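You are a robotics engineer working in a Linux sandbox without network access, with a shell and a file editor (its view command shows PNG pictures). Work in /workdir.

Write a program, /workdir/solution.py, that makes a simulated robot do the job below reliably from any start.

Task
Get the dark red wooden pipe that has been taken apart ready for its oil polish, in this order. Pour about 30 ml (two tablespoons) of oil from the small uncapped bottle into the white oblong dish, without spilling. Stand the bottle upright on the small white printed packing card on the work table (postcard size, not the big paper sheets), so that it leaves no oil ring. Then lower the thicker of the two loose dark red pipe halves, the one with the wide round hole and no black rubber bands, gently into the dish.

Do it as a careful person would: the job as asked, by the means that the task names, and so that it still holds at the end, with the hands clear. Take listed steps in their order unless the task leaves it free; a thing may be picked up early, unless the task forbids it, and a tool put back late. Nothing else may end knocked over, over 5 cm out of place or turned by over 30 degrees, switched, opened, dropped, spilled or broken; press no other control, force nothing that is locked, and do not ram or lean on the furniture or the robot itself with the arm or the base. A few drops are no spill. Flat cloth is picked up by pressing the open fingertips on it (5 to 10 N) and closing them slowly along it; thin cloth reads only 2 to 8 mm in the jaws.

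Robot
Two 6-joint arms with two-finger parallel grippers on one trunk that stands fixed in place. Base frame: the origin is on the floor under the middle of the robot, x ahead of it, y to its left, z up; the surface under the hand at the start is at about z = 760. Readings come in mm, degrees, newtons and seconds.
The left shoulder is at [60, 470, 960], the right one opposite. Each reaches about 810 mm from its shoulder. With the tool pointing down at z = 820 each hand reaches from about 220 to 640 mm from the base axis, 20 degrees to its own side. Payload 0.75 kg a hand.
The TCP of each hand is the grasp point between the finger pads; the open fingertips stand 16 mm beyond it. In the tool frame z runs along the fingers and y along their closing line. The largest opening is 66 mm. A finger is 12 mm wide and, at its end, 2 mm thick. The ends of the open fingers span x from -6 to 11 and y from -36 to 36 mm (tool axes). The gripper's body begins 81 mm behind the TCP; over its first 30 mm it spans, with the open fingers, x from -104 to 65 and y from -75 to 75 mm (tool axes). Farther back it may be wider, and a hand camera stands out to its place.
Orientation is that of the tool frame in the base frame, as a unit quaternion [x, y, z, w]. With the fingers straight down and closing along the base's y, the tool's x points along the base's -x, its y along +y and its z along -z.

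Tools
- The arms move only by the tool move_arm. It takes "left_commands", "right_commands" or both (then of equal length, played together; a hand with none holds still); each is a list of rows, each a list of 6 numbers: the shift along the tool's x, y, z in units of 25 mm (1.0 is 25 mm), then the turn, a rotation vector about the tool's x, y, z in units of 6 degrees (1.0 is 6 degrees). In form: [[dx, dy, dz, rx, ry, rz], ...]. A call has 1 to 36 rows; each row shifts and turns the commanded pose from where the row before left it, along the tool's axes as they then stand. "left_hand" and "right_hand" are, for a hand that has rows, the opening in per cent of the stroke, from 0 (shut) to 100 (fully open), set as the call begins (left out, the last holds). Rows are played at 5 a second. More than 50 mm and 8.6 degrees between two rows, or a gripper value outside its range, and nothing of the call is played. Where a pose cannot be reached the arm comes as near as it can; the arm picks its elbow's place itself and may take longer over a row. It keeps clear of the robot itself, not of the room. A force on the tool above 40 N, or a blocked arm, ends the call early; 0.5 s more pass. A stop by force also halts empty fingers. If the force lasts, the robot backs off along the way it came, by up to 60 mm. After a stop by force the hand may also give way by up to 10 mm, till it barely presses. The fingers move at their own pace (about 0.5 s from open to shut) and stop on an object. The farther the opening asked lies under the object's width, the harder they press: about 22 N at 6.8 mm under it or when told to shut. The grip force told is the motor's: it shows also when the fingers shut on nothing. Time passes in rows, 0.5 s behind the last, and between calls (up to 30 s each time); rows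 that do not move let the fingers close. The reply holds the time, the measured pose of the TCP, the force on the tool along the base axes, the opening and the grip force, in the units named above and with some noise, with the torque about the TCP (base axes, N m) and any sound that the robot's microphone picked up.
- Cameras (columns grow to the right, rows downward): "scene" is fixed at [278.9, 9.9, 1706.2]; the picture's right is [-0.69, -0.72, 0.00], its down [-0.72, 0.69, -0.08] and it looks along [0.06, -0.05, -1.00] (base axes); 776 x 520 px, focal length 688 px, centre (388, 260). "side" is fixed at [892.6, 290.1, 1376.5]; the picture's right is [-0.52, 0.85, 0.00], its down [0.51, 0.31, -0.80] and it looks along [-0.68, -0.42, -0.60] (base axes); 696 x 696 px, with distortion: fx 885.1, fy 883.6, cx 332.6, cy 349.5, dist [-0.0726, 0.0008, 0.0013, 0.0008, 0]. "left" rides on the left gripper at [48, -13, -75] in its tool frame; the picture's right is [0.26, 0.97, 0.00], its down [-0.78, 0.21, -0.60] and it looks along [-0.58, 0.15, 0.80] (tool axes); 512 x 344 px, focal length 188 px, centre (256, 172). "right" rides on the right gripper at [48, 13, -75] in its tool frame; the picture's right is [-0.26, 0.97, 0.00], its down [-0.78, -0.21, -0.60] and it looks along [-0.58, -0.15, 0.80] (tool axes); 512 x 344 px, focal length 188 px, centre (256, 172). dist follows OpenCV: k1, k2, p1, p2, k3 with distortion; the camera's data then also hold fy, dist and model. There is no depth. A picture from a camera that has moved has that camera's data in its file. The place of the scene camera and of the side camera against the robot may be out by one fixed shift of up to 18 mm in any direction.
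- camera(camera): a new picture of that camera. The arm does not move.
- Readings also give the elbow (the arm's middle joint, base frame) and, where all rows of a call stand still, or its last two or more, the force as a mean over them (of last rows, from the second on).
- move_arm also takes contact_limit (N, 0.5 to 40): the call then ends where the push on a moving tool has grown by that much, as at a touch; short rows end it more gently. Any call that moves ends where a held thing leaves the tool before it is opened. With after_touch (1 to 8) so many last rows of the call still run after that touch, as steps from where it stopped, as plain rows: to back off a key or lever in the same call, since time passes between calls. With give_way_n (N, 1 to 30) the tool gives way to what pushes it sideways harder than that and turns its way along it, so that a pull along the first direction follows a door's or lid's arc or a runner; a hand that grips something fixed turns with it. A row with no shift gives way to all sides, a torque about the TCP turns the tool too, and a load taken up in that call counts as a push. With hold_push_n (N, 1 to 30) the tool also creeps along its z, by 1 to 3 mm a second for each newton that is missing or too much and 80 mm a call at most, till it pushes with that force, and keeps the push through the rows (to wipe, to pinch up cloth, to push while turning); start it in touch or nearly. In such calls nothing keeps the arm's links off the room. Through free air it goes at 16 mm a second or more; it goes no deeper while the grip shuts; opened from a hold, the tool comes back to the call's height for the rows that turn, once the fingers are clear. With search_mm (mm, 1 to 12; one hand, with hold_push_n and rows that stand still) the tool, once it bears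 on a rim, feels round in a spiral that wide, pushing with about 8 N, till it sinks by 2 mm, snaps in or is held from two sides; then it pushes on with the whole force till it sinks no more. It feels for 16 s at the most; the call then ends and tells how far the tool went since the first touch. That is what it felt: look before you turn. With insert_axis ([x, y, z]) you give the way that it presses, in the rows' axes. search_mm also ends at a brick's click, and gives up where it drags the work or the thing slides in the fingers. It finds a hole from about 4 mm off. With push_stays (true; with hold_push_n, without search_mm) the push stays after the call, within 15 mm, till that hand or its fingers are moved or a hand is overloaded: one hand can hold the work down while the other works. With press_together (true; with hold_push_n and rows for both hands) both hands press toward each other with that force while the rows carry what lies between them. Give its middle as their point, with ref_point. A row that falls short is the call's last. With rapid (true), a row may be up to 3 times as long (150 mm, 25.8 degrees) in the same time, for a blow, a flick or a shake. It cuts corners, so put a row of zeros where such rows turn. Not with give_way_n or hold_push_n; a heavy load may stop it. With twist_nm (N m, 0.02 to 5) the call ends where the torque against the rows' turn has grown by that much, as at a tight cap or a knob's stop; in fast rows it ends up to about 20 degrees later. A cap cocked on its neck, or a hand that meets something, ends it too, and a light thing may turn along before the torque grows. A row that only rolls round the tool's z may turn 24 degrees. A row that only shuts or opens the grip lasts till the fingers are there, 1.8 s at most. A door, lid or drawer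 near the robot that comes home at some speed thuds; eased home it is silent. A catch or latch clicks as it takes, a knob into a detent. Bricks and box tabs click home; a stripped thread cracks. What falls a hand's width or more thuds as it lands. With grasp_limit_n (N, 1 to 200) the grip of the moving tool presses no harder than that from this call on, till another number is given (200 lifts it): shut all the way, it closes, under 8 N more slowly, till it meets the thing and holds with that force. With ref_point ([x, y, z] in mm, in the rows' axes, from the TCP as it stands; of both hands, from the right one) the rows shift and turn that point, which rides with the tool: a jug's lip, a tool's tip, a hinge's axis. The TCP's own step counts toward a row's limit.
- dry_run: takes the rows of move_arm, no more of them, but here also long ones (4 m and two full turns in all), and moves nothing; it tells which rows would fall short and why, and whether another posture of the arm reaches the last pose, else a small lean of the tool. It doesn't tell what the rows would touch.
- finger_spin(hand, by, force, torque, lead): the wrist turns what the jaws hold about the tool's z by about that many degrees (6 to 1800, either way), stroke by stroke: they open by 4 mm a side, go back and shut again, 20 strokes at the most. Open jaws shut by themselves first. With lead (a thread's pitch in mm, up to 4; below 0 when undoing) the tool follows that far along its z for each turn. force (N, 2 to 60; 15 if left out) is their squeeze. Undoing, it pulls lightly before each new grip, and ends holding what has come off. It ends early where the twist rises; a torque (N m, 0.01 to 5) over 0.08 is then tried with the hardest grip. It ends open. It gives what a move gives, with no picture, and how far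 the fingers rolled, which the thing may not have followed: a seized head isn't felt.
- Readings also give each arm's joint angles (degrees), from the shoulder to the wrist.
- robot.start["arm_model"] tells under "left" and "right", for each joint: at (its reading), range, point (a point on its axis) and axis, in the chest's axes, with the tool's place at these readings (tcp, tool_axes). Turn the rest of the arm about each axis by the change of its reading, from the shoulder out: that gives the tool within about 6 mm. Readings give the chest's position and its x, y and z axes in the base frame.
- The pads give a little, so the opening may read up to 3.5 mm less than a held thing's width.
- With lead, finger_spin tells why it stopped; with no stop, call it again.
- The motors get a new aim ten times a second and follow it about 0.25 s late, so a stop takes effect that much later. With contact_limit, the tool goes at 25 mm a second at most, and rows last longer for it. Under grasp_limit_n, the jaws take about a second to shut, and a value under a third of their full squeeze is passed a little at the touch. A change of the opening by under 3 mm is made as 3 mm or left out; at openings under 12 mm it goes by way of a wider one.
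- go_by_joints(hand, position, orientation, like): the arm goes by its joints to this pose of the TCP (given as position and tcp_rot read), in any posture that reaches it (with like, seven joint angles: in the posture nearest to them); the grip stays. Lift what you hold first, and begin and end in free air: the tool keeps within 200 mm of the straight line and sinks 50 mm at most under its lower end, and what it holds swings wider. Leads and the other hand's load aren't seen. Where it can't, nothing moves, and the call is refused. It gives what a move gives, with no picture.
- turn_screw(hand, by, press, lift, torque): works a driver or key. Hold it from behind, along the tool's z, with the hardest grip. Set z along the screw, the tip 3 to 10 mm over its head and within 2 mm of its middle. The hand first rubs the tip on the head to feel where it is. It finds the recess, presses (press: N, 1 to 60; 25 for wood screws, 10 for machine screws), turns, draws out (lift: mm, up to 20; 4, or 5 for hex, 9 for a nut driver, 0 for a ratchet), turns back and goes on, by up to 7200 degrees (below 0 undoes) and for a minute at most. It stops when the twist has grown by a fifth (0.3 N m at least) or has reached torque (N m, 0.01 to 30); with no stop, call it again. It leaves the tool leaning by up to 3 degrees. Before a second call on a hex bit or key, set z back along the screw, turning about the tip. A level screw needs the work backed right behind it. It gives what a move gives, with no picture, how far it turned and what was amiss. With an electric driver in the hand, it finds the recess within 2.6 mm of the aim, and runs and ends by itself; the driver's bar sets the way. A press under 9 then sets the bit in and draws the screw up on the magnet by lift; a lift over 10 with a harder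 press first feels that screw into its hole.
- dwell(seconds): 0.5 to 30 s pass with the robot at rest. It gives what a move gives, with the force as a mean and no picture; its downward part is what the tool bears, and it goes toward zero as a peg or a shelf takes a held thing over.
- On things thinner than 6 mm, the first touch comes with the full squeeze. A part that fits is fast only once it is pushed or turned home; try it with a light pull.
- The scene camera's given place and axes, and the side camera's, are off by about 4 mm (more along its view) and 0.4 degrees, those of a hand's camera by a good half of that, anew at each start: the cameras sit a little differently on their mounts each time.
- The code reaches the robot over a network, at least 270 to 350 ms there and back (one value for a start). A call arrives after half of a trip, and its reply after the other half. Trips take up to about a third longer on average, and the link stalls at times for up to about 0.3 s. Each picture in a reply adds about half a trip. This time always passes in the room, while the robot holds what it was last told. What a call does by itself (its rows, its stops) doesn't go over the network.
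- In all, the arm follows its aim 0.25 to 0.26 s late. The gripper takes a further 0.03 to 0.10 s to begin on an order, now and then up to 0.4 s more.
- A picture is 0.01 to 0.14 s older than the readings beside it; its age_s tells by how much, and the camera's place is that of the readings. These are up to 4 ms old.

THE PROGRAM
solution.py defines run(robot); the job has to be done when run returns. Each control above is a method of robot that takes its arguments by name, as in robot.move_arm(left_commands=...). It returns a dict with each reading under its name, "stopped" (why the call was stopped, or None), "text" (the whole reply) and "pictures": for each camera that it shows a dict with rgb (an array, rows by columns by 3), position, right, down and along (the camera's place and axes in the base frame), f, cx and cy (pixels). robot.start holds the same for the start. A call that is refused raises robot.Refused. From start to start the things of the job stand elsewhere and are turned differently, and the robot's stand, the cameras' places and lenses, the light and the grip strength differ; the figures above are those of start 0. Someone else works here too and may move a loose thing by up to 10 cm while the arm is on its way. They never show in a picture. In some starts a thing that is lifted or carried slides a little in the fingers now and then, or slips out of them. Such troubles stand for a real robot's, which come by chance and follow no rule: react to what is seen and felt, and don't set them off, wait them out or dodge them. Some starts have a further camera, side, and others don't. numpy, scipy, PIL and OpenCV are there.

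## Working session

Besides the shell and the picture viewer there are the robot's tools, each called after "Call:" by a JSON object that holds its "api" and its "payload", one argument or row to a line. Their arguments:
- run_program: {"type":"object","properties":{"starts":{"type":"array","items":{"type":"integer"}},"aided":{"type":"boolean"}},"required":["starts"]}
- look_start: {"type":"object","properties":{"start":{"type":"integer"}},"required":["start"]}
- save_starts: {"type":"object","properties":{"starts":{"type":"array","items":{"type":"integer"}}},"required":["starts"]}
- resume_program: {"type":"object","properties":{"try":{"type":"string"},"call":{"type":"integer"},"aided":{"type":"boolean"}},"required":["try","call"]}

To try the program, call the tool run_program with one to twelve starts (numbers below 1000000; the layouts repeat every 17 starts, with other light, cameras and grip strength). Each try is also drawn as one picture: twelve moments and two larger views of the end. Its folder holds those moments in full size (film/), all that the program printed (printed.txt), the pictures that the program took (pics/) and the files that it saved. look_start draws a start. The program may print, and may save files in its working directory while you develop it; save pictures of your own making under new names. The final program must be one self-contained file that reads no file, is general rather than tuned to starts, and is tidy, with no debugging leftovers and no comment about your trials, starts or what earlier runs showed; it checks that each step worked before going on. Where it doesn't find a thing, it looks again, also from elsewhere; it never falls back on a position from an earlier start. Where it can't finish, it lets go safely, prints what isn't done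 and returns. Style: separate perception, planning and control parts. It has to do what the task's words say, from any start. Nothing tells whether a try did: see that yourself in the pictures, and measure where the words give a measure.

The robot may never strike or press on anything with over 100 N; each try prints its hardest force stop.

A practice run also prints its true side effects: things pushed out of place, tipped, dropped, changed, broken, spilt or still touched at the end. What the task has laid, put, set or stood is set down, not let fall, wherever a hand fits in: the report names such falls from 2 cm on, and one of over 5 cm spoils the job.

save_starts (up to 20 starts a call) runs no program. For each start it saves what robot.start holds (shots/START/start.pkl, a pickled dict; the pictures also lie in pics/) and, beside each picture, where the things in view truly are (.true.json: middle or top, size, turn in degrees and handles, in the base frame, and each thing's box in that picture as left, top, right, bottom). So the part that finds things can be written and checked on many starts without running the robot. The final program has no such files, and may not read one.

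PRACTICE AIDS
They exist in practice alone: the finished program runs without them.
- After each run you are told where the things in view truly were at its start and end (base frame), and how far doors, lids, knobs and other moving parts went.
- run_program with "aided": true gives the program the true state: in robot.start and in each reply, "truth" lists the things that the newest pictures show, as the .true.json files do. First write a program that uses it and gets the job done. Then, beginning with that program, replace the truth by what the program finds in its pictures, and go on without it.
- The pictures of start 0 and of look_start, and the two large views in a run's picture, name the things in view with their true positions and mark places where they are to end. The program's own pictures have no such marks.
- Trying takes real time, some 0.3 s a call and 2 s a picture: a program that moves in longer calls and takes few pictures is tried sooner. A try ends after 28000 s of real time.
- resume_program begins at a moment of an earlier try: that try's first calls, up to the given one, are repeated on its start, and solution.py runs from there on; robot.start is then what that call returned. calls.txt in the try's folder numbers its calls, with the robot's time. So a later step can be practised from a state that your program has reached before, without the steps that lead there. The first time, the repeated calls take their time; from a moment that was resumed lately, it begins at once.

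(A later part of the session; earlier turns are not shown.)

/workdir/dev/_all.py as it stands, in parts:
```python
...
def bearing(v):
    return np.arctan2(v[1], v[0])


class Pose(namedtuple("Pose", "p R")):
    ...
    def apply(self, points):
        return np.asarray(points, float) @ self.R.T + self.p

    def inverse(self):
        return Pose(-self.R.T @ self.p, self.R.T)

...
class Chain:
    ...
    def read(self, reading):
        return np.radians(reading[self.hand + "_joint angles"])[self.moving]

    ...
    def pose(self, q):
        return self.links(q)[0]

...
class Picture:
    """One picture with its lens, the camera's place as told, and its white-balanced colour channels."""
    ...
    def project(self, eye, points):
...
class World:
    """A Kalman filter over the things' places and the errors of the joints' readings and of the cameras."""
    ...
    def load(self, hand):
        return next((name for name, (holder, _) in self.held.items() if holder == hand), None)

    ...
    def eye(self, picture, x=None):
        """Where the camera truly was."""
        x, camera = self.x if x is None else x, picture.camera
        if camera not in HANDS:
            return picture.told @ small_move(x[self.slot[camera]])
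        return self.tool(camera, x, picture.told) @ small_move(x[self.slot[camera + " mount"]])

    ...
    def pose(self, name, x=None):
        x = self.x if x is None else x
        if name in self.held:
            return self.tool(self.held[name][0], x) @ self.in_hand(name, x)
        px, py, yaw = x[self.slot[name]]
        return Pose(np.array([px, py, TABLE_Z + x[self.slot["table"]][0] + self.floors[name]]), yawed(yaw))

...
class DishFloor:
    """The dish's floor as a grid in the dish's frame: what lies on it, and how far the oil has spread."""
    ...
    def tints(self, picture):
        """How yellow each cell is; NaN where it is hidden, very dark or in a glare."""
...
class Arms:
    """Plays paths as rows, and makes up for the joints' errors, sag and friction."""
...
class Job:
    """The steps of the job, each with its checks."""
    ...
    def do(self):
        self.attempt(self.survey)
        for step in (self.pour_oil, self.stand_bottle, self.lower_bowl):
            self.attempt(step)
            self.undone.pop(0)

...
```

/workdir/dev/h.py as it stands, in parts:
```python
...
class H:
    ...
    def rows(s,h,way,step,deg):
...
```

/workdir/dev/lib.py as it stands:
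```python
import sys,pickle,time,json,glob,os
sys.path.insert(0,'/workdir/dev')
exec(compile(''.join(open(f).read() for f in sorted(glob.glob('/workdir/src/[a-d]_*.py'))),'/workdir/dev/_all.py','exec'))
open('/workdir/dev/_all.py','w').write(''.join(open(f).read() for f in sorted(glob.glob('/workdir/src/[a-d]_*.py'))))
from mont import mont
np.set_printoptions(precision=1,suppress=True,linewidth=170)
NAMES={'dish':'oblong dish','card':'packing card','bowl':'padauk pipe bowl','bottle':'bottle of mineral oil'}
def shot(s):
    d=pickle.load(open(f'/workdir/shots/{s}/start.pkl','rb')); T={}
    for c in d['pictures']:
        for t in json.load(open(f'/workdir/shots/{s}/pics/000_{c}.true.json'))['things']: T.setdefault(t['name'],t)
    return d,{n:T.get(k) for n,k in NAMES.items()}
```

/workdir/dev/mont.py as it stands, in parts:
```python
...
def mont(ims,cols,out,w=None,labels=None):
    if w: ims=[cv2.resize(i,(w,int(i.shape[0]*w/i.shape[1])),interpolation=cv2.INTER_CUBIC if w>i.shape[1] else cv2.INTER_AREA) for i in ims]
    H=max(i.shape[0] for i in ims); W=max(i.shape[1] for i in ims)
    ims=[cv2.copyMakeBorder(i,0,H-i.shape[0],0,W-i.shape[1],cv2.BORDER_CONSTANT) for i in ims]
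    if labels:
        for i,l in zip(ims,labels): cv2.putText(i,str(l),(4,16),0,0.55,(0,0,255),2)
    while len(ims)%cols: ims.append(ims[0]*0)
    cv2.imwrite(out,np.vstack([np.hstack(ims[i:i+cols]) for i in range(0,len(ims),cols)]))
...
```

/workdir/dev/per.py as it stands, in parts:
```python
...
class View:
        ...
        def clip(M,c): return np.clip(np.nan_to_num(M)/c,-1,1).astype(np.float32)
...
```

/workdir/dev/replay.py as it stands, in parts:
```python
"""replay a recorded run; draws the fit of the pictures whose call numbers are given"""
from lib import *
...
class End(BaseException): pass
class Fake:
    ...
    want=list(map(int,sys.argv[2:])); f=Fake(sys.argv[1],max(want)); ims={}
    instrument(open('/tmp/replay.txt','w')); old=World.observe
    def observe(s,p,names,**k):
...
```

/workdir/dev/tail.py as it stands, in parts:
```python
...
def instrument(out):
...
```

View /workdir/viz/a.png

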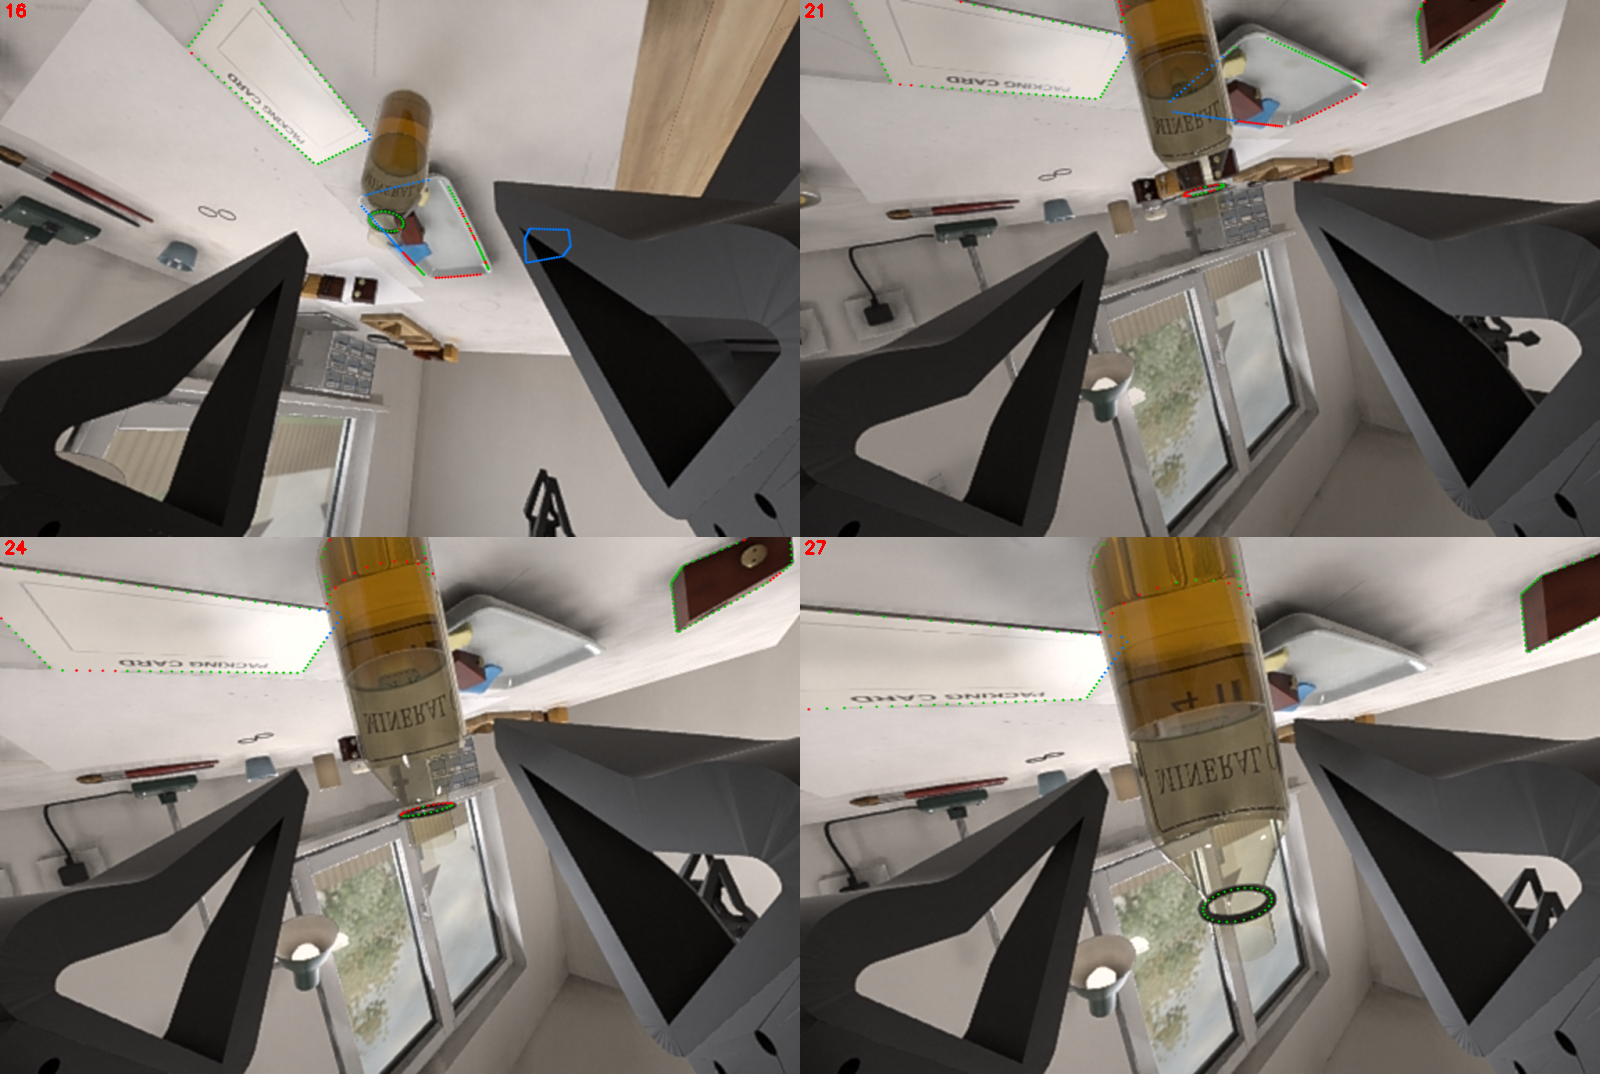

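```bash
cd /workdir && ls runs/005_start0/pics runs/006_start0/pics runs/007_start0/pics | head -120 | tr '\n' ' '; cat dev/mont.py; cut -c1-200 runs/008_start2/dbg.txt | sed -n 60,220p | grep -v '^observe' 
```

```text
runs/005_start0/pics: 000_left.json 000_left.png 000_right.json 000_right.png 000_scene.json 000_scene.png 000_side.json 000_side.png 004_right.json 004_right.png 006_right.json 006_right.png 009_right.json 009_right.png 011_right.json 011_right.png 014_right.json 014_right.png 016_left.json 016_left.png 018_side.json 018_side.png  runs/006_start0/pics: 000_left.json 000_left.png 000_right.json 000_right.png 000_scene.json 000_scene.png 000_side.json 000_side.png 011_side.json 011_side.png 012_left.json 012_left.png 013_right.json 013_right.png 016_side.json 016_side.png 017_left.json 017_left.png 018_right.json 018_right.png 020_side.json 020_side.png 021_left.json 021_left.png 022_right.json 022_right.png 025_side.json 025_side.png 026_left.json 026_left.png 027_right.json 027_right.png 029_side.json 029_side.png 030_left.json 030_left.png 031_right.json 031_right.png 034_side.json 034_side.png 035_left.json 035_left.png 036_right.json 036_right.png 038_side.json 038_side.png 039_left.json 039_left.png 040_right.json 040_right.png 043_side.json 043_side.png 044_left.json 044_left.png 045_right.json 045_right.png 048_side.json 048_side.png 049_left.json 049_left.png 050_right.json 050_right.png 052_side.json 052_side.png 053_left.json 053_left.png 054_right.json 054_right.png 058_side.json 058_side.png 059_left.json 059_left.png 060_scene.json 060_scene.png  runs/007_start0/pics: 061_left.json 061_left.png 062_side.json 062_side.png 065_left.json 065_left.png 066_side.json 066_side.png 069_left.json 069_left.png 070_side.json 070_side.png 073_left.json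 073_left.png 074_side.json 074_side.png import sys,cv2,numpy as np,glob
def mont(ims,cols,out,w=None,labels=None):
    if w: ims=[cv2.resize(i,(w,int(i.shape[0]*w/i.shape[1])),interpolation=cv2.INTER_CUBIC if w>i.shape[1] else cv2.INTER_AREA) for i in ims]
    H=max(i.shape[0] for i in ims); W=max(i.shape[1] for i in ims)
    ims=[cv2.copyMakeBorder(i,0,H-i.shape[0],0,W-i.shape[1],cv2.BORDER_CONSTANT) for i in ims]
    if labels:
        for i,l in zip(ims,labels): cv2.putText(i,str(l),(4,16),0,0.55,(0,0,255),2)
    while len(ims)%cols: ims.append(ims[0]*0)
    cv2.imwrite(out,np.vstack([np.hstack(ims[i:i+cols]) for i in range(0,len(ims),cols)]))
if __name__=='__main__':
    cols=int(sys.argv[1]); w=int(sys.argv[2]); fs=sys.argv[3:]
    mont([cv2.imread(f) for f in fs],cols,'/workdir/viz/a.png',w,[f.split('/')[-1] for f in fs])
oil: [0. 0.] dry={'scene': -0.04, 'left': -0.03}
nudge: r t=87.4 p=[394.8 176.   86. ] lack=[1.  0.1 0.2] 0.2d q=[ 63.  58.  65.  -1. -15.  86.] F=[-11.9, -22.6, 5.9] w=43.9 tilt=76.9
oil: [0. 0.] dry={'scene': -0.04, 'left': -0.03}
nudge: r t=90.6 p=[395.  177.5  86.4] lack=[ 0.8 -0.4  0.1] 0.4d q=[ 63.  58.  65.  -1. -15.  90.] F=[-13.3, -21.7, 6.7] w=43.9 tilt=80.0
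oil: [0. 0.] dry={'scene': -0.04, 'left': -0.03}
nudge: r t=93.8 p=[395.6 177.   85.4] lack=[0.5 0.9 4.4] 0.6d q=[ 63.  58.  64.   0. -14.  93.] F=[-9.4, -16.6, 4.2] w=43.9 tilt=83.3
oil: [0. 0.] dry={'scene': -0.04, 'left': -0.03}
nudge: r t=97.0 p=[396.7 178.2  87. ] lack=[0.  0.4 6.2] 0.6d q=[ 63.  58.  64.   1. -13.  95.] F=[-7.8, -15.4, 0.9] w=43.9 tilt=85.5
oil: [0. 0.] dry={'scene': -0.04, 'left': -0.03}
nudge: r t=100.2 p=[395.6 178.9  87. ] lack=[2.  0.3 9.5] 0.8d q=[ 63.  58.  64.  -1. -13. 100.] F=[-4.3, -5.5, -3.6] w=43.9 tilt=88.5
oil: [2.3 2.8] dry={'scene': -0.04, 'left': -0.03}
nudge: r t=103.1 p=[397.2 178.4  87.7] lack=[ 0.8  1.  10.4] 0.9d q=[ 63.  58.  64.  -1. -13. 103.] F=[4.8, 10.8, -10.9] w=43.9 tilt=90.1
oil: [ 9.9 10.2] dry={'scene': -0.04, 'left': -0.03}
nudge: r t=106.1 p=[397.8 179.4  97.3] lack=[ 0.1 -0.   0.8] 0.2d q=[ 62.  57.  64.  -1. -13. 102.] F=[9.0, 14.2, -10.8] w=43.9 tilt=90.4
oil: [16.1 16.8] dry={'scene': -0.04, 'left': -0.03}
nudge: r t=109.2 p=[398.2 179.6 100.5] lack=[-0.4 -0.2 -2.2] 0.3d q=[ 62.  57.  64.  -1. -13. 102.] F=[9.6, 20.1, -11.4] w=43.9 tilt=90.5
oil: [19.8 20.7] dry={'scene': -0.04, 'left': -0.03}
nudge: r t=112.1 p=[398.6 179.6 101.8] lack=[-0.7  0.1 -2.9] 0.3d q=[ 62.  57.  64.  -0. -13. 103.] F=[8.7, 14.6, -10.1] w=43.9 tilt=91.2
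oil: [21.3 22.4] dry={'scene': -0.04, 'left': -0.03}
nudge: r t=115.0 p=[399.7 179.  102.9] lack=[-1.4  0.9 -2.9] 0.6d q=[ 62.  57.  64.   1. -13. 103.] F=[2.3, 1.6, -6.3] w=43.9 tilt=92.5
oil: [24.  24.1] dry={'scene': -0.04, 'left': -0.03}
nudge: r t=118.0 p=[399.7 179.  103.1] lack=[-1.1  1.  -2.2] 0.5d q=[ 62.  57.  64.   2. -12. 103.] F=[-4.3, -6.9, -6.0] w=43.9 tilt=92.8
oil: [27.1 27.4] dry={'scene': -0.04, 'left': -0.03}
follow: 2 r t=125.2 p=[401.1 154.9  84.4] lack=[ 1.4  0.1 25.3] 2.0d q=[61. 54. 68. -4. -7. 48.] F=[12.4, 22.5, -11.9] w=43.9
follow: 1 r t=133.2 p=[ 485.  -106.8   96.3] lack=[ 1.4 -2.1 14. ] 1.7d q=[ 41.  29. 111.   0. -18.   1.] F=[13.7, 10.7, -8.7] w=43.9
oil: [33.9 34.5] dry={'scene': -0.04, 'left': -0.03}
follow: 1 l t=138.8 p=[337.4 400.5 300.2] lack=[ 2.6 -1.   1.3] 0.8d q=[ 14. -14. 105.   1.  89.  -1.] F=[-12.8, 1.9, -9.4] w=66.0
follow: #90 bottle True slide=[ 0.4  0.2 -0.9] [ 0.1 -0.5 -0.7]
follow: 1 r t=141.1 p=[ 483.9 -108.4   96.8] lack=[ 0.  -1.1 13.2] 1.4d q=[ 40.  29. 112.   0. -18.   0.] F=[14.1, 10.5, -9.2] w=43.9
follow: #92 bottle True slide=[ 0.4  0.3 -1. ] [ 0.1 -0.6 -0.7]
nudge: r t=144.2 p=[ 486.2 -107.9  100.6] lack=[ -2.2  -1.6 -22.6] 2.1d q=[ 40.  29. 113.  -0. -23.   0.] F=[4.5, 2.8, 6.7] w=43.9 tilt=2.1
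follow: #95 bottle True slide=[ 0.5  0.3 -1. ] [ 0.1 -0.7 -0.7]
nudge: r t=146.9 p=[ 482.8 -110.2   91.1] lack=[1.2 0.7 1.4] 0.2d q=[ 40.  30. 113.  -0. -22.   0.] F=[-5.0, -5.6, 4.3] w=43.9 tilt=0.1
nudge: r t=148.6 p=[ 481.3 -111.1   79.3] lack=[2.7 1.6 3.8] 1.0d q=[ 40.  31. 113.  -0. -22.   1.] F=[-9.3, -6.7, 6.4] w=43.9 tilt=0.9
nudge: r t=150.2 p=[ 484.2 -110.4   70.9] lack=[-0.2  0.9  0.5] 0.5d q=[ 40.  33. 112.   1. -24.  -0.] F=[-10.4, -9.4, 5.8] w=43.9 tilt=0.3
nudge: r t=151.7 p=[ 483.9 -109.4   67.4] lack=[ 0.2 -0.1 -0.3] 0.3d q=[ 40.  33. 112.  -0. -24.  -0.] F=[-9.7, -7.3, 7.1] w=43.9 tilt=0.2
nudge: r t=152.9 p=[ 484.5 -109.3   65.6] lack=[-0.5 -0.2 -0.7] 0.3d q=[ 40.  34. 112.   0. -25.  -0.] F=[-8.4, -6.1, 7.1] w=43.9 tilt=0.3
nudge: r t=154.2 p=[ 484.5 -108.6   63.3] lack=[-0.5 -0.9 -0.2] 0.6d q=[ 40.  34. 112.  -0. -26.   0.] F=[-5.7, -4.7, 7.3] w=43.9 tilt=0.6
nudge: r t=155.5 p=[ 483.8 -108.5   61.7] lack=[ 0.3 -0.9 -0.9] 0.3d q=[ 40.  34. 112.  -0. -25.   1.] F=[-10.3, -6.0, 5.1] w=43.9 tilt=0.1
nudge: r t=156.7 p=[ 484.7 -110.    60.4] lack=[-0.7  0.5 -1.2] 0.4d q=[ 40.  35. 112.   1. -26.  -0.] F=[-3.8, -3.9, 7.1] w=43.9 tilt=0.1
nudge: r t=158.0 p=[ 484.6 -108.3   60.3] lack=[-0.5 -1.2 -2.4] 0.5d q=[ 40.  35. 112.  -0. -26.   0.] F=[-12.5, -8.3, 7.8] w=43.9 tilt=0.4
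nudge: r t=159.3 p=[ 484.8 -107.9   60.3] lack=[-0.7 -1.5 -2.5] 0.4d q=[ 40.  35. 112.   1. -26.  -0.] F=[-10.1, -7.9, 9.7] w=43.9 tilt=0.4
grip: right 66.0 w=65.6 g=0.0
follow: 4 r t=164.5 p=[ 419.8 -162.3  121.8] lack=[-1.2 -2.   5.9] 0.7d q=[ 41.  15. 131.   1. -24.  -0.] F=[11.5, 7.4, -10.5] w=65.6
follow: 1 r t=169.4 p=[ 339.7 -398.7  293.5] lack=[ 0.3 -0.8  8. ] 1.6d q=[ 14. -12. 105.   1.  89.  -1.] F=[0.1, 0.9, -9.6] w=65.6
bowl_grip: left z [  0.   0. -10.] gap 7 [2.2s]
follow: 1 l t=176.7 p=[308.6 152.5 147.4] lack=[ 0.7 -2.9 -1.8] 0.4d q=[ 52.  14. 101.   0.  65.  33.] F=[-9.7, 12.9, 0.5] w=66.0
follow: 2 l t=179.9 p=[310.8 147.5  94. ] lack=[-2.5  2.7 -8.1] 1.2d q=[ 52.  20. 105.   0.  55.  34.] F=[2.8, -3.3, 7.0] w=66.0
grip: left 50.0 w=50.0 g=0.0
follow: 2 l t=184.7 p=[311.1 146.   46.7] lack=[-2.9  4.1 -6.3] 0.8d q=[ 52.  25. 106.   0.  48.  34.] F=[1.9, -2.6, 6.6] w=50.0
nudge: l t=187.0 p=[308.2 149.9  27.2] lack=[ 0.4  0.  -1.3] 0.4d q=[ 52.  28. 107.  -0.  45.  34.] F=[1.0, -3.1, 5.8] w=50.0
grip: left 0 w=33.3 g=24.3
grip: left 66.0 w=66.0 g=0.0
follow: 4 l t=195.5 p=[306.3 154.2 133.9] lack=[ 1.7 -3.3 12.2] 1.6d q=[ 52.  16. 102.  -0.  64.  34.] F=[0.2, 0.9, -9.1] w=66.0
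follow: 1 l t=198.7 p=[343.  397.2 298.9] lack=[-3.   2.3  3. ] 0.6d q=[ 14. -13. 104.   1.  89.  -0.] F=[13.9, -4.9, 4.3] w=66.0
discover: bowl scene True
bowl_grip: left z [  0.   0. -10.] gap 7 [2.2s]
follow: 1 l t=207.1 p=[309.4 154.5 150.6] lack=[ 0.  -1.9 -4.7] 0.5d q=[ 52.  14. 101.   0.  64.  33.] F=[-6.8, 8.5, 0.6] w=66.0
follow: 2 l t=210.1 p=[312.8 149.1  94.2] lack=[-3.5  3.4 -8.1] 1.2d q=[ 52.  20. 105.   0.  55.  33.] F=[3.6, -1.6, 6.8] w=66.0
grip: left 50.0 w=50.0 g=0.0
follow: 2 l t=214.9 p=[313.5 147.1  47. ] lack=[-4.2  5.5 -6.5] 1.0d q=[ 52.  25. 106.   0.  47.  33.] F=[3.5, -3.0, 5.9] w=50.0
nudge: l t=217.3 p=[309.1 152.7  27.6] lack=[ 0.4 -0.3 -1.5] 0.2d q=[ 52.  27. 108.  -0.  45.  33.] F=[3.6, -3.4, 5.2] w=50.0
grip: left 0 w=33.3 g=24.1
grip: left 66.0 w=66.0 g=0.1
follow: 4 l t=225.7 p=[308.  155.7 135.4] lack=[ 0.7 -2.5 11.6] 1.7d q=[ 52.  16. 101.  -0.  65.  33.] F=[-1.7, 1.1, -10.0] w=66.0
follow: 1 l t=228.9 p=[343.8 399.2 298.8] lack=[-3.8  0.3  3.3] 0.9d q=[ 14. -12. 104.   1.  89.  -1.] F=[13.7, -3.6, 3.9] w=66.0
discover: bowl scene True
bowl_grip: left z [  0.   0. -10.] gap 7 [2.1s]
follow: 1 l t=237.1 p=[309.3 154.2 148.4] lack=[ 0.9  0.8 -2.2] 0.2d q=[ 52.  14. 101.   0.  65.  32.] F=[-9.8, 13.7, -0.2] w=66.0
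follow: 2 l t=240.3 p=[312.6 150.9  93.5] lack=[-2.6  4.2 -7.4] 0.8d q=[ 52.  20. 105.  -0.  55.  32.] F=[0.9, -3.6, 7.0] w=66.0
grip: left 50.0 w=50.0 g=0.1
follow: 2 l t=245.2 p=[313.3 149.2  47.1] lack=[-3.4  5.9 -6.6] 1.3d q=[ 52.  25. 107.   0.  47.  32.] F=[2.3, -4.1, 6.2] w=50.0
nudge: l t=247.7 p=[309.8 155.7  26.9] lack=[ 0.3 -0.7 -0.8] 0.4d q=[ 52.  27. 108.  -0.  45.  32.] F=[3.3, -3.9, 5.6] w=50.0
grip: left 0 w=33.3 g=23.6
grip: left 66.0 w=66.0 g=0.2
follow: 4 l t=255.7 p=[307.1 158.9 134.7] lack=[ 2.2 -3.3 11.7] 1.5d q=[ 52.  15. 102.  -0.  64.  33.] F=[-0.1, 2.0, -9.8] w=66.0
follow: 1 l t=258.8 p=[343.8 398.6 298.1] lack=[-3.8  0.9  4. ] 0.8d q=[ 14. -12. 104.   1.  89.  -1.] F=[14.4, -4.0, 4.7] w=66.0
discover: bowl scene True [1.9s]
bowl_grip: left z [  0.   0. -10.] gap 7 [3.5s]
follow: 1 l t=269.6 p=[309.2 159.7 149.2] lack=[ 1.7 -1.2 -3.1] 0.1d q=[ 51.  13. 102.   0.  65.  31.] F=[-9.7, 12.9, -0.1] w=66.0
follow: 2 l t=272.7 p=[312.9 154.1  93.8] lack=[-2.3  4.4 -7.7] 1.1d q=[ 51.  19. 106.   0.  54.  31.] F=[1.1, -3.5, 7.0] w=66.0
grip: left 50.0 w=50.0 g=0.0
follow: 2 l t=277.6 p=[313.5 153.8  48.5] lack=[-2.9  4.7 -8.1] 1.3d q=[ 51.  24. 108.   0.  47.  32.] F=[2.1, -3.7, 6.1] w=50.0
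nudge: l t=279.9 p=[309.9 158.   25.6] lack=[1.  0.4 0.5] 0.2d q=[ 51.  27. 108.   0.  45.  31.] F=[3.5, -4.2, 5.5] w=50.0
grip: left 0 w=33.3 g=24.1
grip: left 66.0 w=66.0 g=0.1
follow: 4 l t=287.9 p=[309.  160.6 133.1] lack=[ 1.  -2.5 12.1] 1.5d q=[ 51.  16. 102.  -0.  64.  32.] F=[-1.0, 2.0, -10.2] w=66.0
follow: 1 l t=290.9 p=[343.5 397.4 297.4] lack=[-3.5  2.1  4.6] 0.8d q=[ 14. -12. 104.   1.  89.  -0.] F=[12.3, -3.8, 3.6] w=66.0
discover: bowl scene True
bowl_grip: left z [  0.   0. -10.] gap 7 [2.1s]
follow: 1 l t=298.9 p=[309.2 160.8 148.8] lack=[ 2.2 -0.7 -2.7] 0.3d q=[ 51.  13. 102.   0.  64.  31.] F=[-9.2, 12.8, -1.7] w=66.0
follow: 2 l t=302.2 p=[312.5 156.8  93.2] lack=[-1.2  3.5 -7.1] 1.2d q=[ 51.  19. 106.  -0.  54.  31.] F=[-1.3, -0.8, 5.2] w=66.0
grip: left 50.0 w=50.0 g=0.0
follow: 2 l t=307.0 p=[314.5 155.1  47.5] lack=[-3.1  5.1 -7.1] 0.8d q=[ 51.  25. 107.  -0.  47.  31.] F=[2.1, -2.0, 6.2] w=50.0
nudge: l t=309.3 p=[310.8 160.4  26.7] lack=[ 0.7 -0.3 -0.6] 0.6d q=[ 51.  27. 109.  -0.  44.  31.] F=[2.7, -4.4, 5.3] w=50.0
grip: left 0 w=33.3 g=23.8
grip: left 66.0 w=66.0 g=0.0
follow: 4 l t=317.4 p=[308.6 164.5 134. ] lack=[ 1.5 -3.  12.3] 1.5d q=[ 51.  15. 104.  -0.  63.  31.] F=[-1.3, 1.4, -9.4] w=66.0
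follow: 1 l t=320.4 p=[343.5 399.  298.6] lack=[-3.5  0.5  3.4] 0.9d q=[ 14. -12. 104.   1.  89.  -1.] F=[12.4, -3.5, 3.8] w=66.0
```

```bash
cd /workdir && python3 dev/mont.py 2 800 runs/005_start0/pics/006_right.png runs/005_start0/pics/009_right.png runs/005_start0/pics/011_right.png runs/005_start0/pics/014_right.png
```

```text
(no output)
```

View /workdir/viz/a.png

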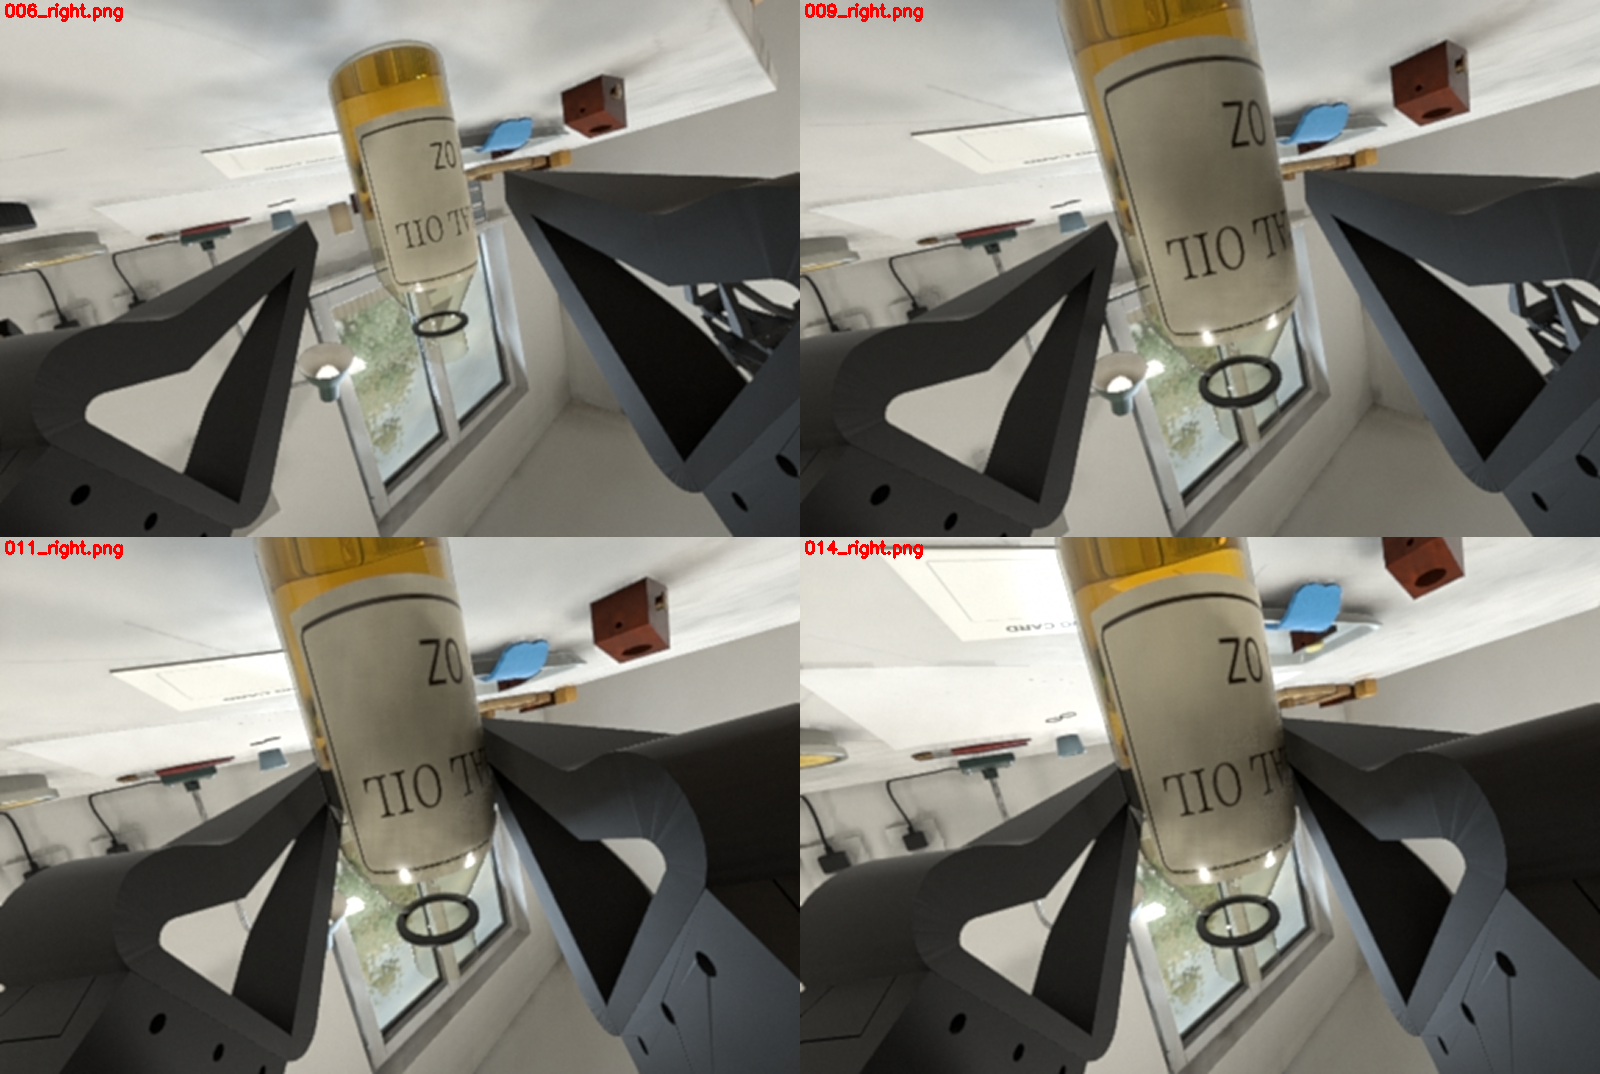

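```bash
cd /workdir/dev && cat > t10.py <<'E'
from replay import *
f=Fake(sys.argv[1]); rows=[]
old=Arms._play
def play(s,hand,commands,*a,**k):
    q0=s.chains[hand].read(s.world.reading); prev=commands[-2] if len(commands)>1 else q0
    r=old(s,hand,commands,*a,**k); q1=s.chains[hand].read(s.world.reading)
    rows.append((hand,s.world.load(hand),q1,q1-prev,s.command[hand]-q1)); return r
Arms._play=play
try: Job(f).do()
except (End,Failure): pass
np.set_printoptions(precision=2,suppress=True,linewidth=200,formatter={'float':lambda v:f'{v:6.1f}'})
for h,l,q,d,lag in rows[:64]: print(h[0],(l or '-')[:2].ljust(2),np.degrees(q[1:3]).round(),np.degrees(d),np.array2string(np.degrees(lag),formatter={'float':lambda v:f'{v:5.2f}'}))
E
python3 t10.py 008
```

```text
The dish holds about 34 ml of oil.
Trying again, as the fingers did not close on the bowl.
Trying again, as the fingers did not close on the bowl.
Trying again, as the fingers did not close on the bowl.
Trying again, as the fingers did not close on the bowl.
l -  [ -12.0  104.0] [ -36.2  -16.9   21.3    0.7   -4.2  -50.1] [ 0.51 -0.91  0.18 -0.70 -0.23  0.34]
r -  [ -12.0  104.0] [ -38.4  -31.1   24.6    0.8    6.3  -52.4] [ 0.34 -0.87  0.35 -0.90  0.07  0.26]
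l -  [  16.0   82.0] [  38.0   28.9  -22.0   -0.5  -12.7  -29.4] [-0.03  0.80 -0.70 -0.20 -0.17 -0.26]
l -  [  -8.0  127.0] [   2.0  -24.4   44.8    2.1  -44.9   57.4] [-0.03 -1.00  0.25  0.01 -0.07  0.14]
l -  [ -12.0  105.0] [ -40.6   -4.2  -22.4    0.9   57.1  -30.0] [ 0.25 -1.17 -0.45 -0.73  0.23  0.23]
r -  [  34.0   54.0] [  38.1   46.5  -50.2   -0.7   -1.8   30.1] [ 0.15  0.81 -0.66 -0.20 -0.21  0.16]
r -  [   4.0  114.0] [  -3.7  -29.4   59.3    3.0  -51.3  -63.1] [-0.30 -1.27  0.44  0.31 -0.09 -0.60]
r -  [ -13.0  105.0] [ -36.3  -17.2   -8.5    1.4   55.9   28.6] [ 0.42 -0.78 -0.72 -0.68  0.37  0.84]
r -  [  10.0  136.0] [  36.4   22.9   31.3   -0.8 -116.5    1.2] [ 0.08  0.99  0.48  0.08 -0.31 -0.38]
r -  [  22.0  128.0] [  -0.0    5.3   -3.9   -0.1   -1.2    0.2] [ 0.09  0.76 -0.49  0.13  0.21 -0.28]
r -  [  30.0  120.0] [   0.2    3.6   -4.1    0.7    0.4   -0.3] [-0.11  0.63 -0.13 -0.67 -0.14  0.22]
r -  [  32.0  118.0] [   0.3    2.7   -2.3   -0.8    0.2    0.4] [-0.03  0.83 -0.31 -0.83 -0.34  0.67]
r bo [  26.0  118.0] [  -0.1   -2.5   -0.3   -0.5    4.0    0.3] [ 0.12 -1.49  0.38  0.47 -0.08 -0.27]
r bo [  24.0  118.0] [   0.1   -1.4    0.4    1.3    0.0   -0.6] [ 0.13 -1.65  0.50 -0.04 -0.29 -0.17]
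l -  [ -35.0  165.0] [  31.1  -22.3   60.4    0.7  -88.6   -1.2] [ 0.13 -1.07  0.44 -1.40  0.61  1.46]
r bo [  51.0   69.0] [  10.8   26.7  -49.4    0.3   15.8   44.3] [ 0.16  0.45 -0.21 -1.13 -0.58  1.20]
r bo [  56.0   66.0] [   0.2    1.6   -1.0    0.1   -1.6    9.8] [ 0.09  0.23 -0.04 -0.11 -0.90  0.28]
r bo [  56.0   66.0] [   0.1    0.3   -0.4    0.9   -0.5   -0.7] [ 0.11  0.20  0.22 -1.29 -1.23  1.40]
r bo [  57.0   66.0] [   0.0    0.4   -0.2   -2.0   -0.6    5.4] [ 0.22  0.17  0.33  0.42 -0.86 -0.16]
r bo [  57.0   66.0] [   0.1    0.5   -0.3    1.6    0.0    2.0] [ 0.17  0.16  0.28 -0.82 -0.80  1.03]
r bo [  58.0   65.0] [   0.1    0.4   -0.3   -1.3    0.1    4.6] [ 0.12  0.13  0.18  0.25 -0.80  0.28]
r bo [  58.0   65.0] [   0.0    0.2   -0.4   -0.2   -0.1    3.9] [ 0.09  0.18  0.01  0.70 -0.50 -0.16]
r bo [  58.0   65.0] [   0.0    0.1   -0.2    1.3    0.4    3.1] [ 0.05 -0.20 -0.09 -0.19 -0.17  0.11]
r bo [  58.0   64.0] [   0.0    0.0   -0.8    0.6    1.1    2.2] [ 0.02 -0.73  0.25 -0.87 -0.51  1.06]
r bo [  58.0   64.0] [   0.0    0.0   -0.1   -1.5    0.4    5.3] [-0.03 -1.54  0.29  0.43 -0.52 -0.09]
r bo [  58.0   64.0] [  -0.1    0.0   -0.1   -0.1    0.1    2.2] [-0.07 -2.45  0.39  0.62 -0.49 -0.48]
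r bo [  57.0   64.0] [  -0.1   -0.8    0.0    0.0    0.2   -0.2] [ 0.02 -2.54  0.57  0.82 -0.84 -0.66]
r bo [  57.0   64.0] [   0.0   -0.3    0.0   -0.1    0.0    0.1] [ 0.02 -2.32  0.62  1.00 -0.96 -0.66]
r bo [  57.0   64.0] [   0.0   -0.1    0.1    0.4   -0.1    0.3] [ 0.04 -2.08  0.49  0.85 -0.84 -0.25]
r bo [  56.0   64.0] [   0.0   -0.1    0.0    1.8   -0.1    0.1] [ 0.07 -1.79  0.31 -0.89 -0.54  1.02]
r bo [  56.0   64.0] [   0.0   -0.1   -0.1    0.4    0.4    0.1] [ 0.16 -1.44  0.08 -1.77 -0.52  2.14]
r bo [  54.0   69.0] [  -1.2   -2.3    1.7   -3.8    7.7  -26.7] [ 0.01 -2.52  0.97  3.77 -0.35 -3.54]
r bo [  29.0  111.0] [ -20.6  -24.5   42.5    3.4  -10.9  -47.1] [-0.30 -1.72  0.74 -0.13 -0.71 -0.28]
l -  [ -15.0  106.0] [ -31.6   20.9  -59.1   -3.0   87.9    2.1] [ 0.53  0.85 -1.02 -0.67  0.64  0.78]
r bo [  29.0  112.0] [   0.0   -0.1    0.2    0.3    0.0   -0.2] [-0.12 -1.65  0.77 -0.43 -0.65 -0.20]
r bo [  29.0  113.0] [  -0.2    0.5    1.0   -0.6   -5.0   -0.2] [-0.00  0.78  0.54  0.09 -0.58 -0.39]
r bo [  30.0  113.0] [   0.1    0.5    0.1   -0.1    1.6    0.2] [-0.07  0.59  0.18  0.27  0.00 -0.50]
r bo [  31.0  113.0] [   0.0    1.3   -0.1   -0.2   -0.3    0.3] [-0.07  0.63 -0.14  0.68 -0.50 -0.90]
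r bo [  33.0  112.0] [   0.0    1.8   -0.5    1.0   -1.9   -0.7] [-0.07  0.63 -0.11  0.20 -0.84 -0.75]
r bo [  33.0  112.0] [   0.0    0.5   -0.1   -0.6   -0.6    0.0] [-0.03  0.84 -0.08  0.40 -1.11 -0.67]
r bo [  34.0  112.0] [   0.0    0.5    0.0    0.1   -0.9    0.0] [-0.04  0.78 -0.09  0.34 -0.78 -0.48]
r bo [  34.0  112.0] [   0.0    0.4   -0.1   -0.2   -0.5    0.2] [-0.05  0.65 -0.00  0.36 -0.31 -0.40]
r bo [  34.0  112.0] [   0.0    0.1    0.0   -0.3    0.4    0.5] [-0.08  0.70 -0.03  0.68 -0.30 -0.68]
r bo [  35.0  112.0] [   0.0    0.3    0.0    1.1   -0.3   -0.7] [-0.13  0.77  0.04 -0.10 -0.49 -0.28]
r bo [  35.0  112.0] [   0.0    0.1   -0.1   -1.0   -0.3    0.5] [-0.10  1.02  0.09  0.51 -0.40 -0.67]
r bo [  35.0  112.0] [   0.1    0.1   -0.1    1.0   -0.1   -0.7] [-0.22  1.07  0.26 -0.26 -0.11 -0.04]
r -  [  15.0  131.0] [   0.3   -4.7    3.8    0.6    1.5   -0.0] [-0.25 -1.02  0.63 -0.63 -0.22  0.01]
r -  [ -12.0  105.0] [ -27.0  -27.2  -26.0    0.3  112.9   -0.8] [ 0.44 -0.89 -0.69 -0.93  0.22  0.76]
l -  [  14.0  102.0] [  38.3   28.2   -3.6   -0.5  -24.2   34.1] [ 0.30  0.69 -0.52 -0.27  0.00  0.54]
l -  [  19.0  106.0] [  -0.0    2.3    1.3    0.1   -4.7    0.1] [ 0.05  0.95  0.37 -0.07 -0.17  0.11]
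l -  [  25.0  107.0] [   0.1    2.7    0.0    0.1   -3.0   -0.0] [-0.07  0.50  0.82 -0.07 -0.55 -0.09]
l -  [  27.0  108.0] [   0.0    2.1    1.4   -0.2   -2.9    0.0] [-0.13  0.75  0.46  0.02 -0.05 -0.29]
l -  [  15.0  103.0] [  -0.1   -1.4   -1.8   -0.0    4.8    0.0] [ 0.08 -1.32 -0.60  0.04  0.30 -0.02]
l -  [ -13.0  105.0] [ -38.1  -28.4    2.2    0.7   25.0  -34.2] [ 0.16 -0.75  0.18 -0.66  0.41  0.09]
l -  [  13.0  102.0] [  37.7   26.2   -2.5   -0.6  -24.4   32.9] [ 0.18  0.97 -0.39 -0.05 -0.03  0.23]
l -  [  19.0  106.0] [   0.0    2.7    1.1    0.1   -5.0    0.0] [ 0.10  0.80  0.66 -0.10 -0.16  0.28]
l -  [  25.0  107.0] [   0.0    2.9   -0.1    0.1   -3.3   -0.2] [-0.01  0.35  1.07 -0.11 -0.37  0.10]
l -  [  26.0  109.0] [   0.0    1.9    1.6   -0.3   -2.5    0.3] [-0.01  0.62  0.84 -0.02 -0.23 -0.10]
l -  [  15.0  102.0] [   0.0   -1.1   -2.4   -0.2    5.2    0.3] [-0.02 -1.55 -0.10  0.21 -0.09 -0.27]
l -  [ -13.0  105.0] [ -38.3  -28.1    2.3    0.9   24.7  -34.3] [ 0.53 -1.10  0.46 -0.69  0.07  0.84]
l -  [  13.0  102.0] [  38.1   26.4   -2.4   -0.6  -24.5   33.3] [-0.15  0.16  0.17 -0.09 -0.40 -0.37]
l -  [  19.0  106.0] [   0.1    2.6    1.0   -0.1   -4.5   -0.1] [-0.11  0.50  1.01  0.10 -0.73  0.01]
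l -  [  24.0  108.0] [   0.0    2.5    0.3    0.3   -3.7   -0.5] [-0.11  0.59  0.70 -0.33  0.01  0.40]
l -  [  26.0  109.0] [  -0.1    2.4    1.0   -0.8   -1.9    0.7] [-0.11  0.55  0.83  0.15 -0.14  0.07]
```

```bash
cd /workdir/dev && cat > t11.py <<'E'
"""unrolled front view of the held bottle in given pictures"""
from replay import *
want=list(map(int,sys.argv[2:])); f=Fake(sys.argv[1],max(want)); ims={}
instrument(open('/tmp/replay.txt','w')); old=World.follow
def follow(s,p,name):
    r=old(s,p,name)
    if getattr(p,'n',0) in want:
        rgb=f.rec[p.n-1][2]['pictures'][p.camera]['rgb']; z=4
        im=cv2.resize(np.ascontiguousarray(rgb[:,:,::-1]),None,fx=z,fy=z,interpolation=cv2.INTER_CUBIC); eye=s.eye(p); pose=s.pose('bottle'); e=pose.inverse().apply(eye.p); print(p.n,'eye',e,'tilt',np.degrees(np.arccos(pose.R[2,2])))
        for h in range(0,95,5):
            for a in (0,):
                pt=pose.apply([21*np.cos(bearing(e)+a),21*np.sin(bearing(e)+a),h]); u=(p.project(eye,pt)+.5)*z-.5
                cv2.line(im,(int(u[0]-8),int(u[1])),(int(u[0]+8),int(u[1])),(255,0,0),1); cv2.putText(im,str(h),(int(u[0]+10),int(u[1]+4)),0,.4,(255,0,0),1)
        ims[p.n]=im[:1000,650:1400]
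    return r
World.follow=follow
try: Job(f).do()
except End: pass
mont(list(ims.values()),len(ims),'/workdir/viz/a.png',None,list(ims))
E
python3 t11.py 008 33 92
```

```text
33 eye [-65.8 -57.2  52.4] tilt 0.5476304158467387
The dish holds about 34 ml of oil.
92 eye [-65.7 -57.   52.9] tilt 1.3123912431107114
```

View /workdir/viz/a.png

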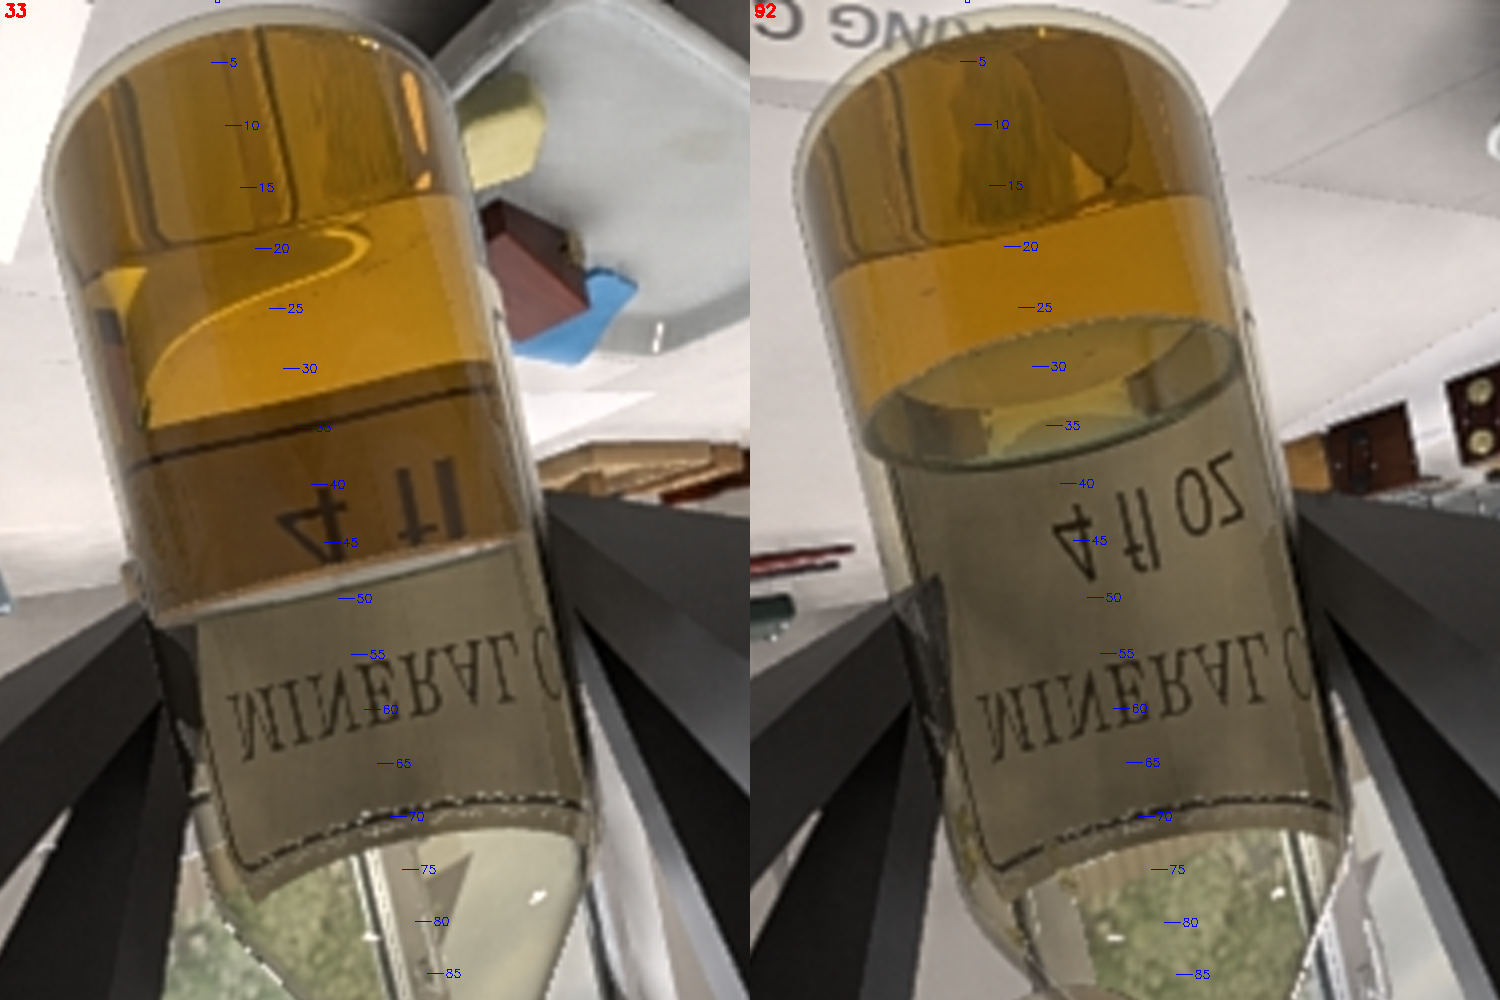

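```bash
cd /workdir/dev && cat > t12.py <<'E'
"""tint maps of each gauge reading"""
from replay import *
f=Fake(sys.argv[1]); ims=[]; labels=[]
old=DishFloor.oil
def oil(s,pictures,source):
    r=old(s,pictures,source); row=[]
    for p in pictures:
        t=s.tints(p)-s.dry.get(p.camera,np.nan); im=cv2.applyColorMap(np.clip(np.nan_to_num(t)*600+30,0,255).astype(np.uint8),cv2.COLORMAP_VIRIDIS); im[np.isnan(t)]=60; im[~s.floor]=0
        px=p.project(s.world.eye(p),s.world.pose('dish').apply(s.cells)).astype(np.float32); raw=cv2.remap(np.ascontiguousarray(p.rgb[:,:,::-1]),px,None,cv2.INTER_LINEAR)
        u=np.rint((source[:2]-s.cells[0,0,:2])/2).astype(int); cv2.circle(im,tuple(u),1,(0,0,255),-1)
        row+=[raw,im]
    if r[1]>0 or not ims: ims.append(cv2.resize(np.hstack(row)[10:-10],None,fx=3,fy=3,interpolation=cv2.INTER_NEAREST)); labels.append(f"{s.world.reading['t']} {r.round(1)}")
    return r
DishFloor.oil=oil
oi=Picture.__init__
def init(s,c,d): oi(s,c,d); s.rgb=d['rgb']
Picture.__init__=init
def stop(s): raise End()
Job.stand_bottle=stop
try: Job(f).do()
except (End,Failure): pass
mont(ims[-11:],1,'/workdir/viz/a.png',None,labels[-11:])
E
python3 t12.py 008
```

```text
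The dish holds about 34 ml of oil.
```

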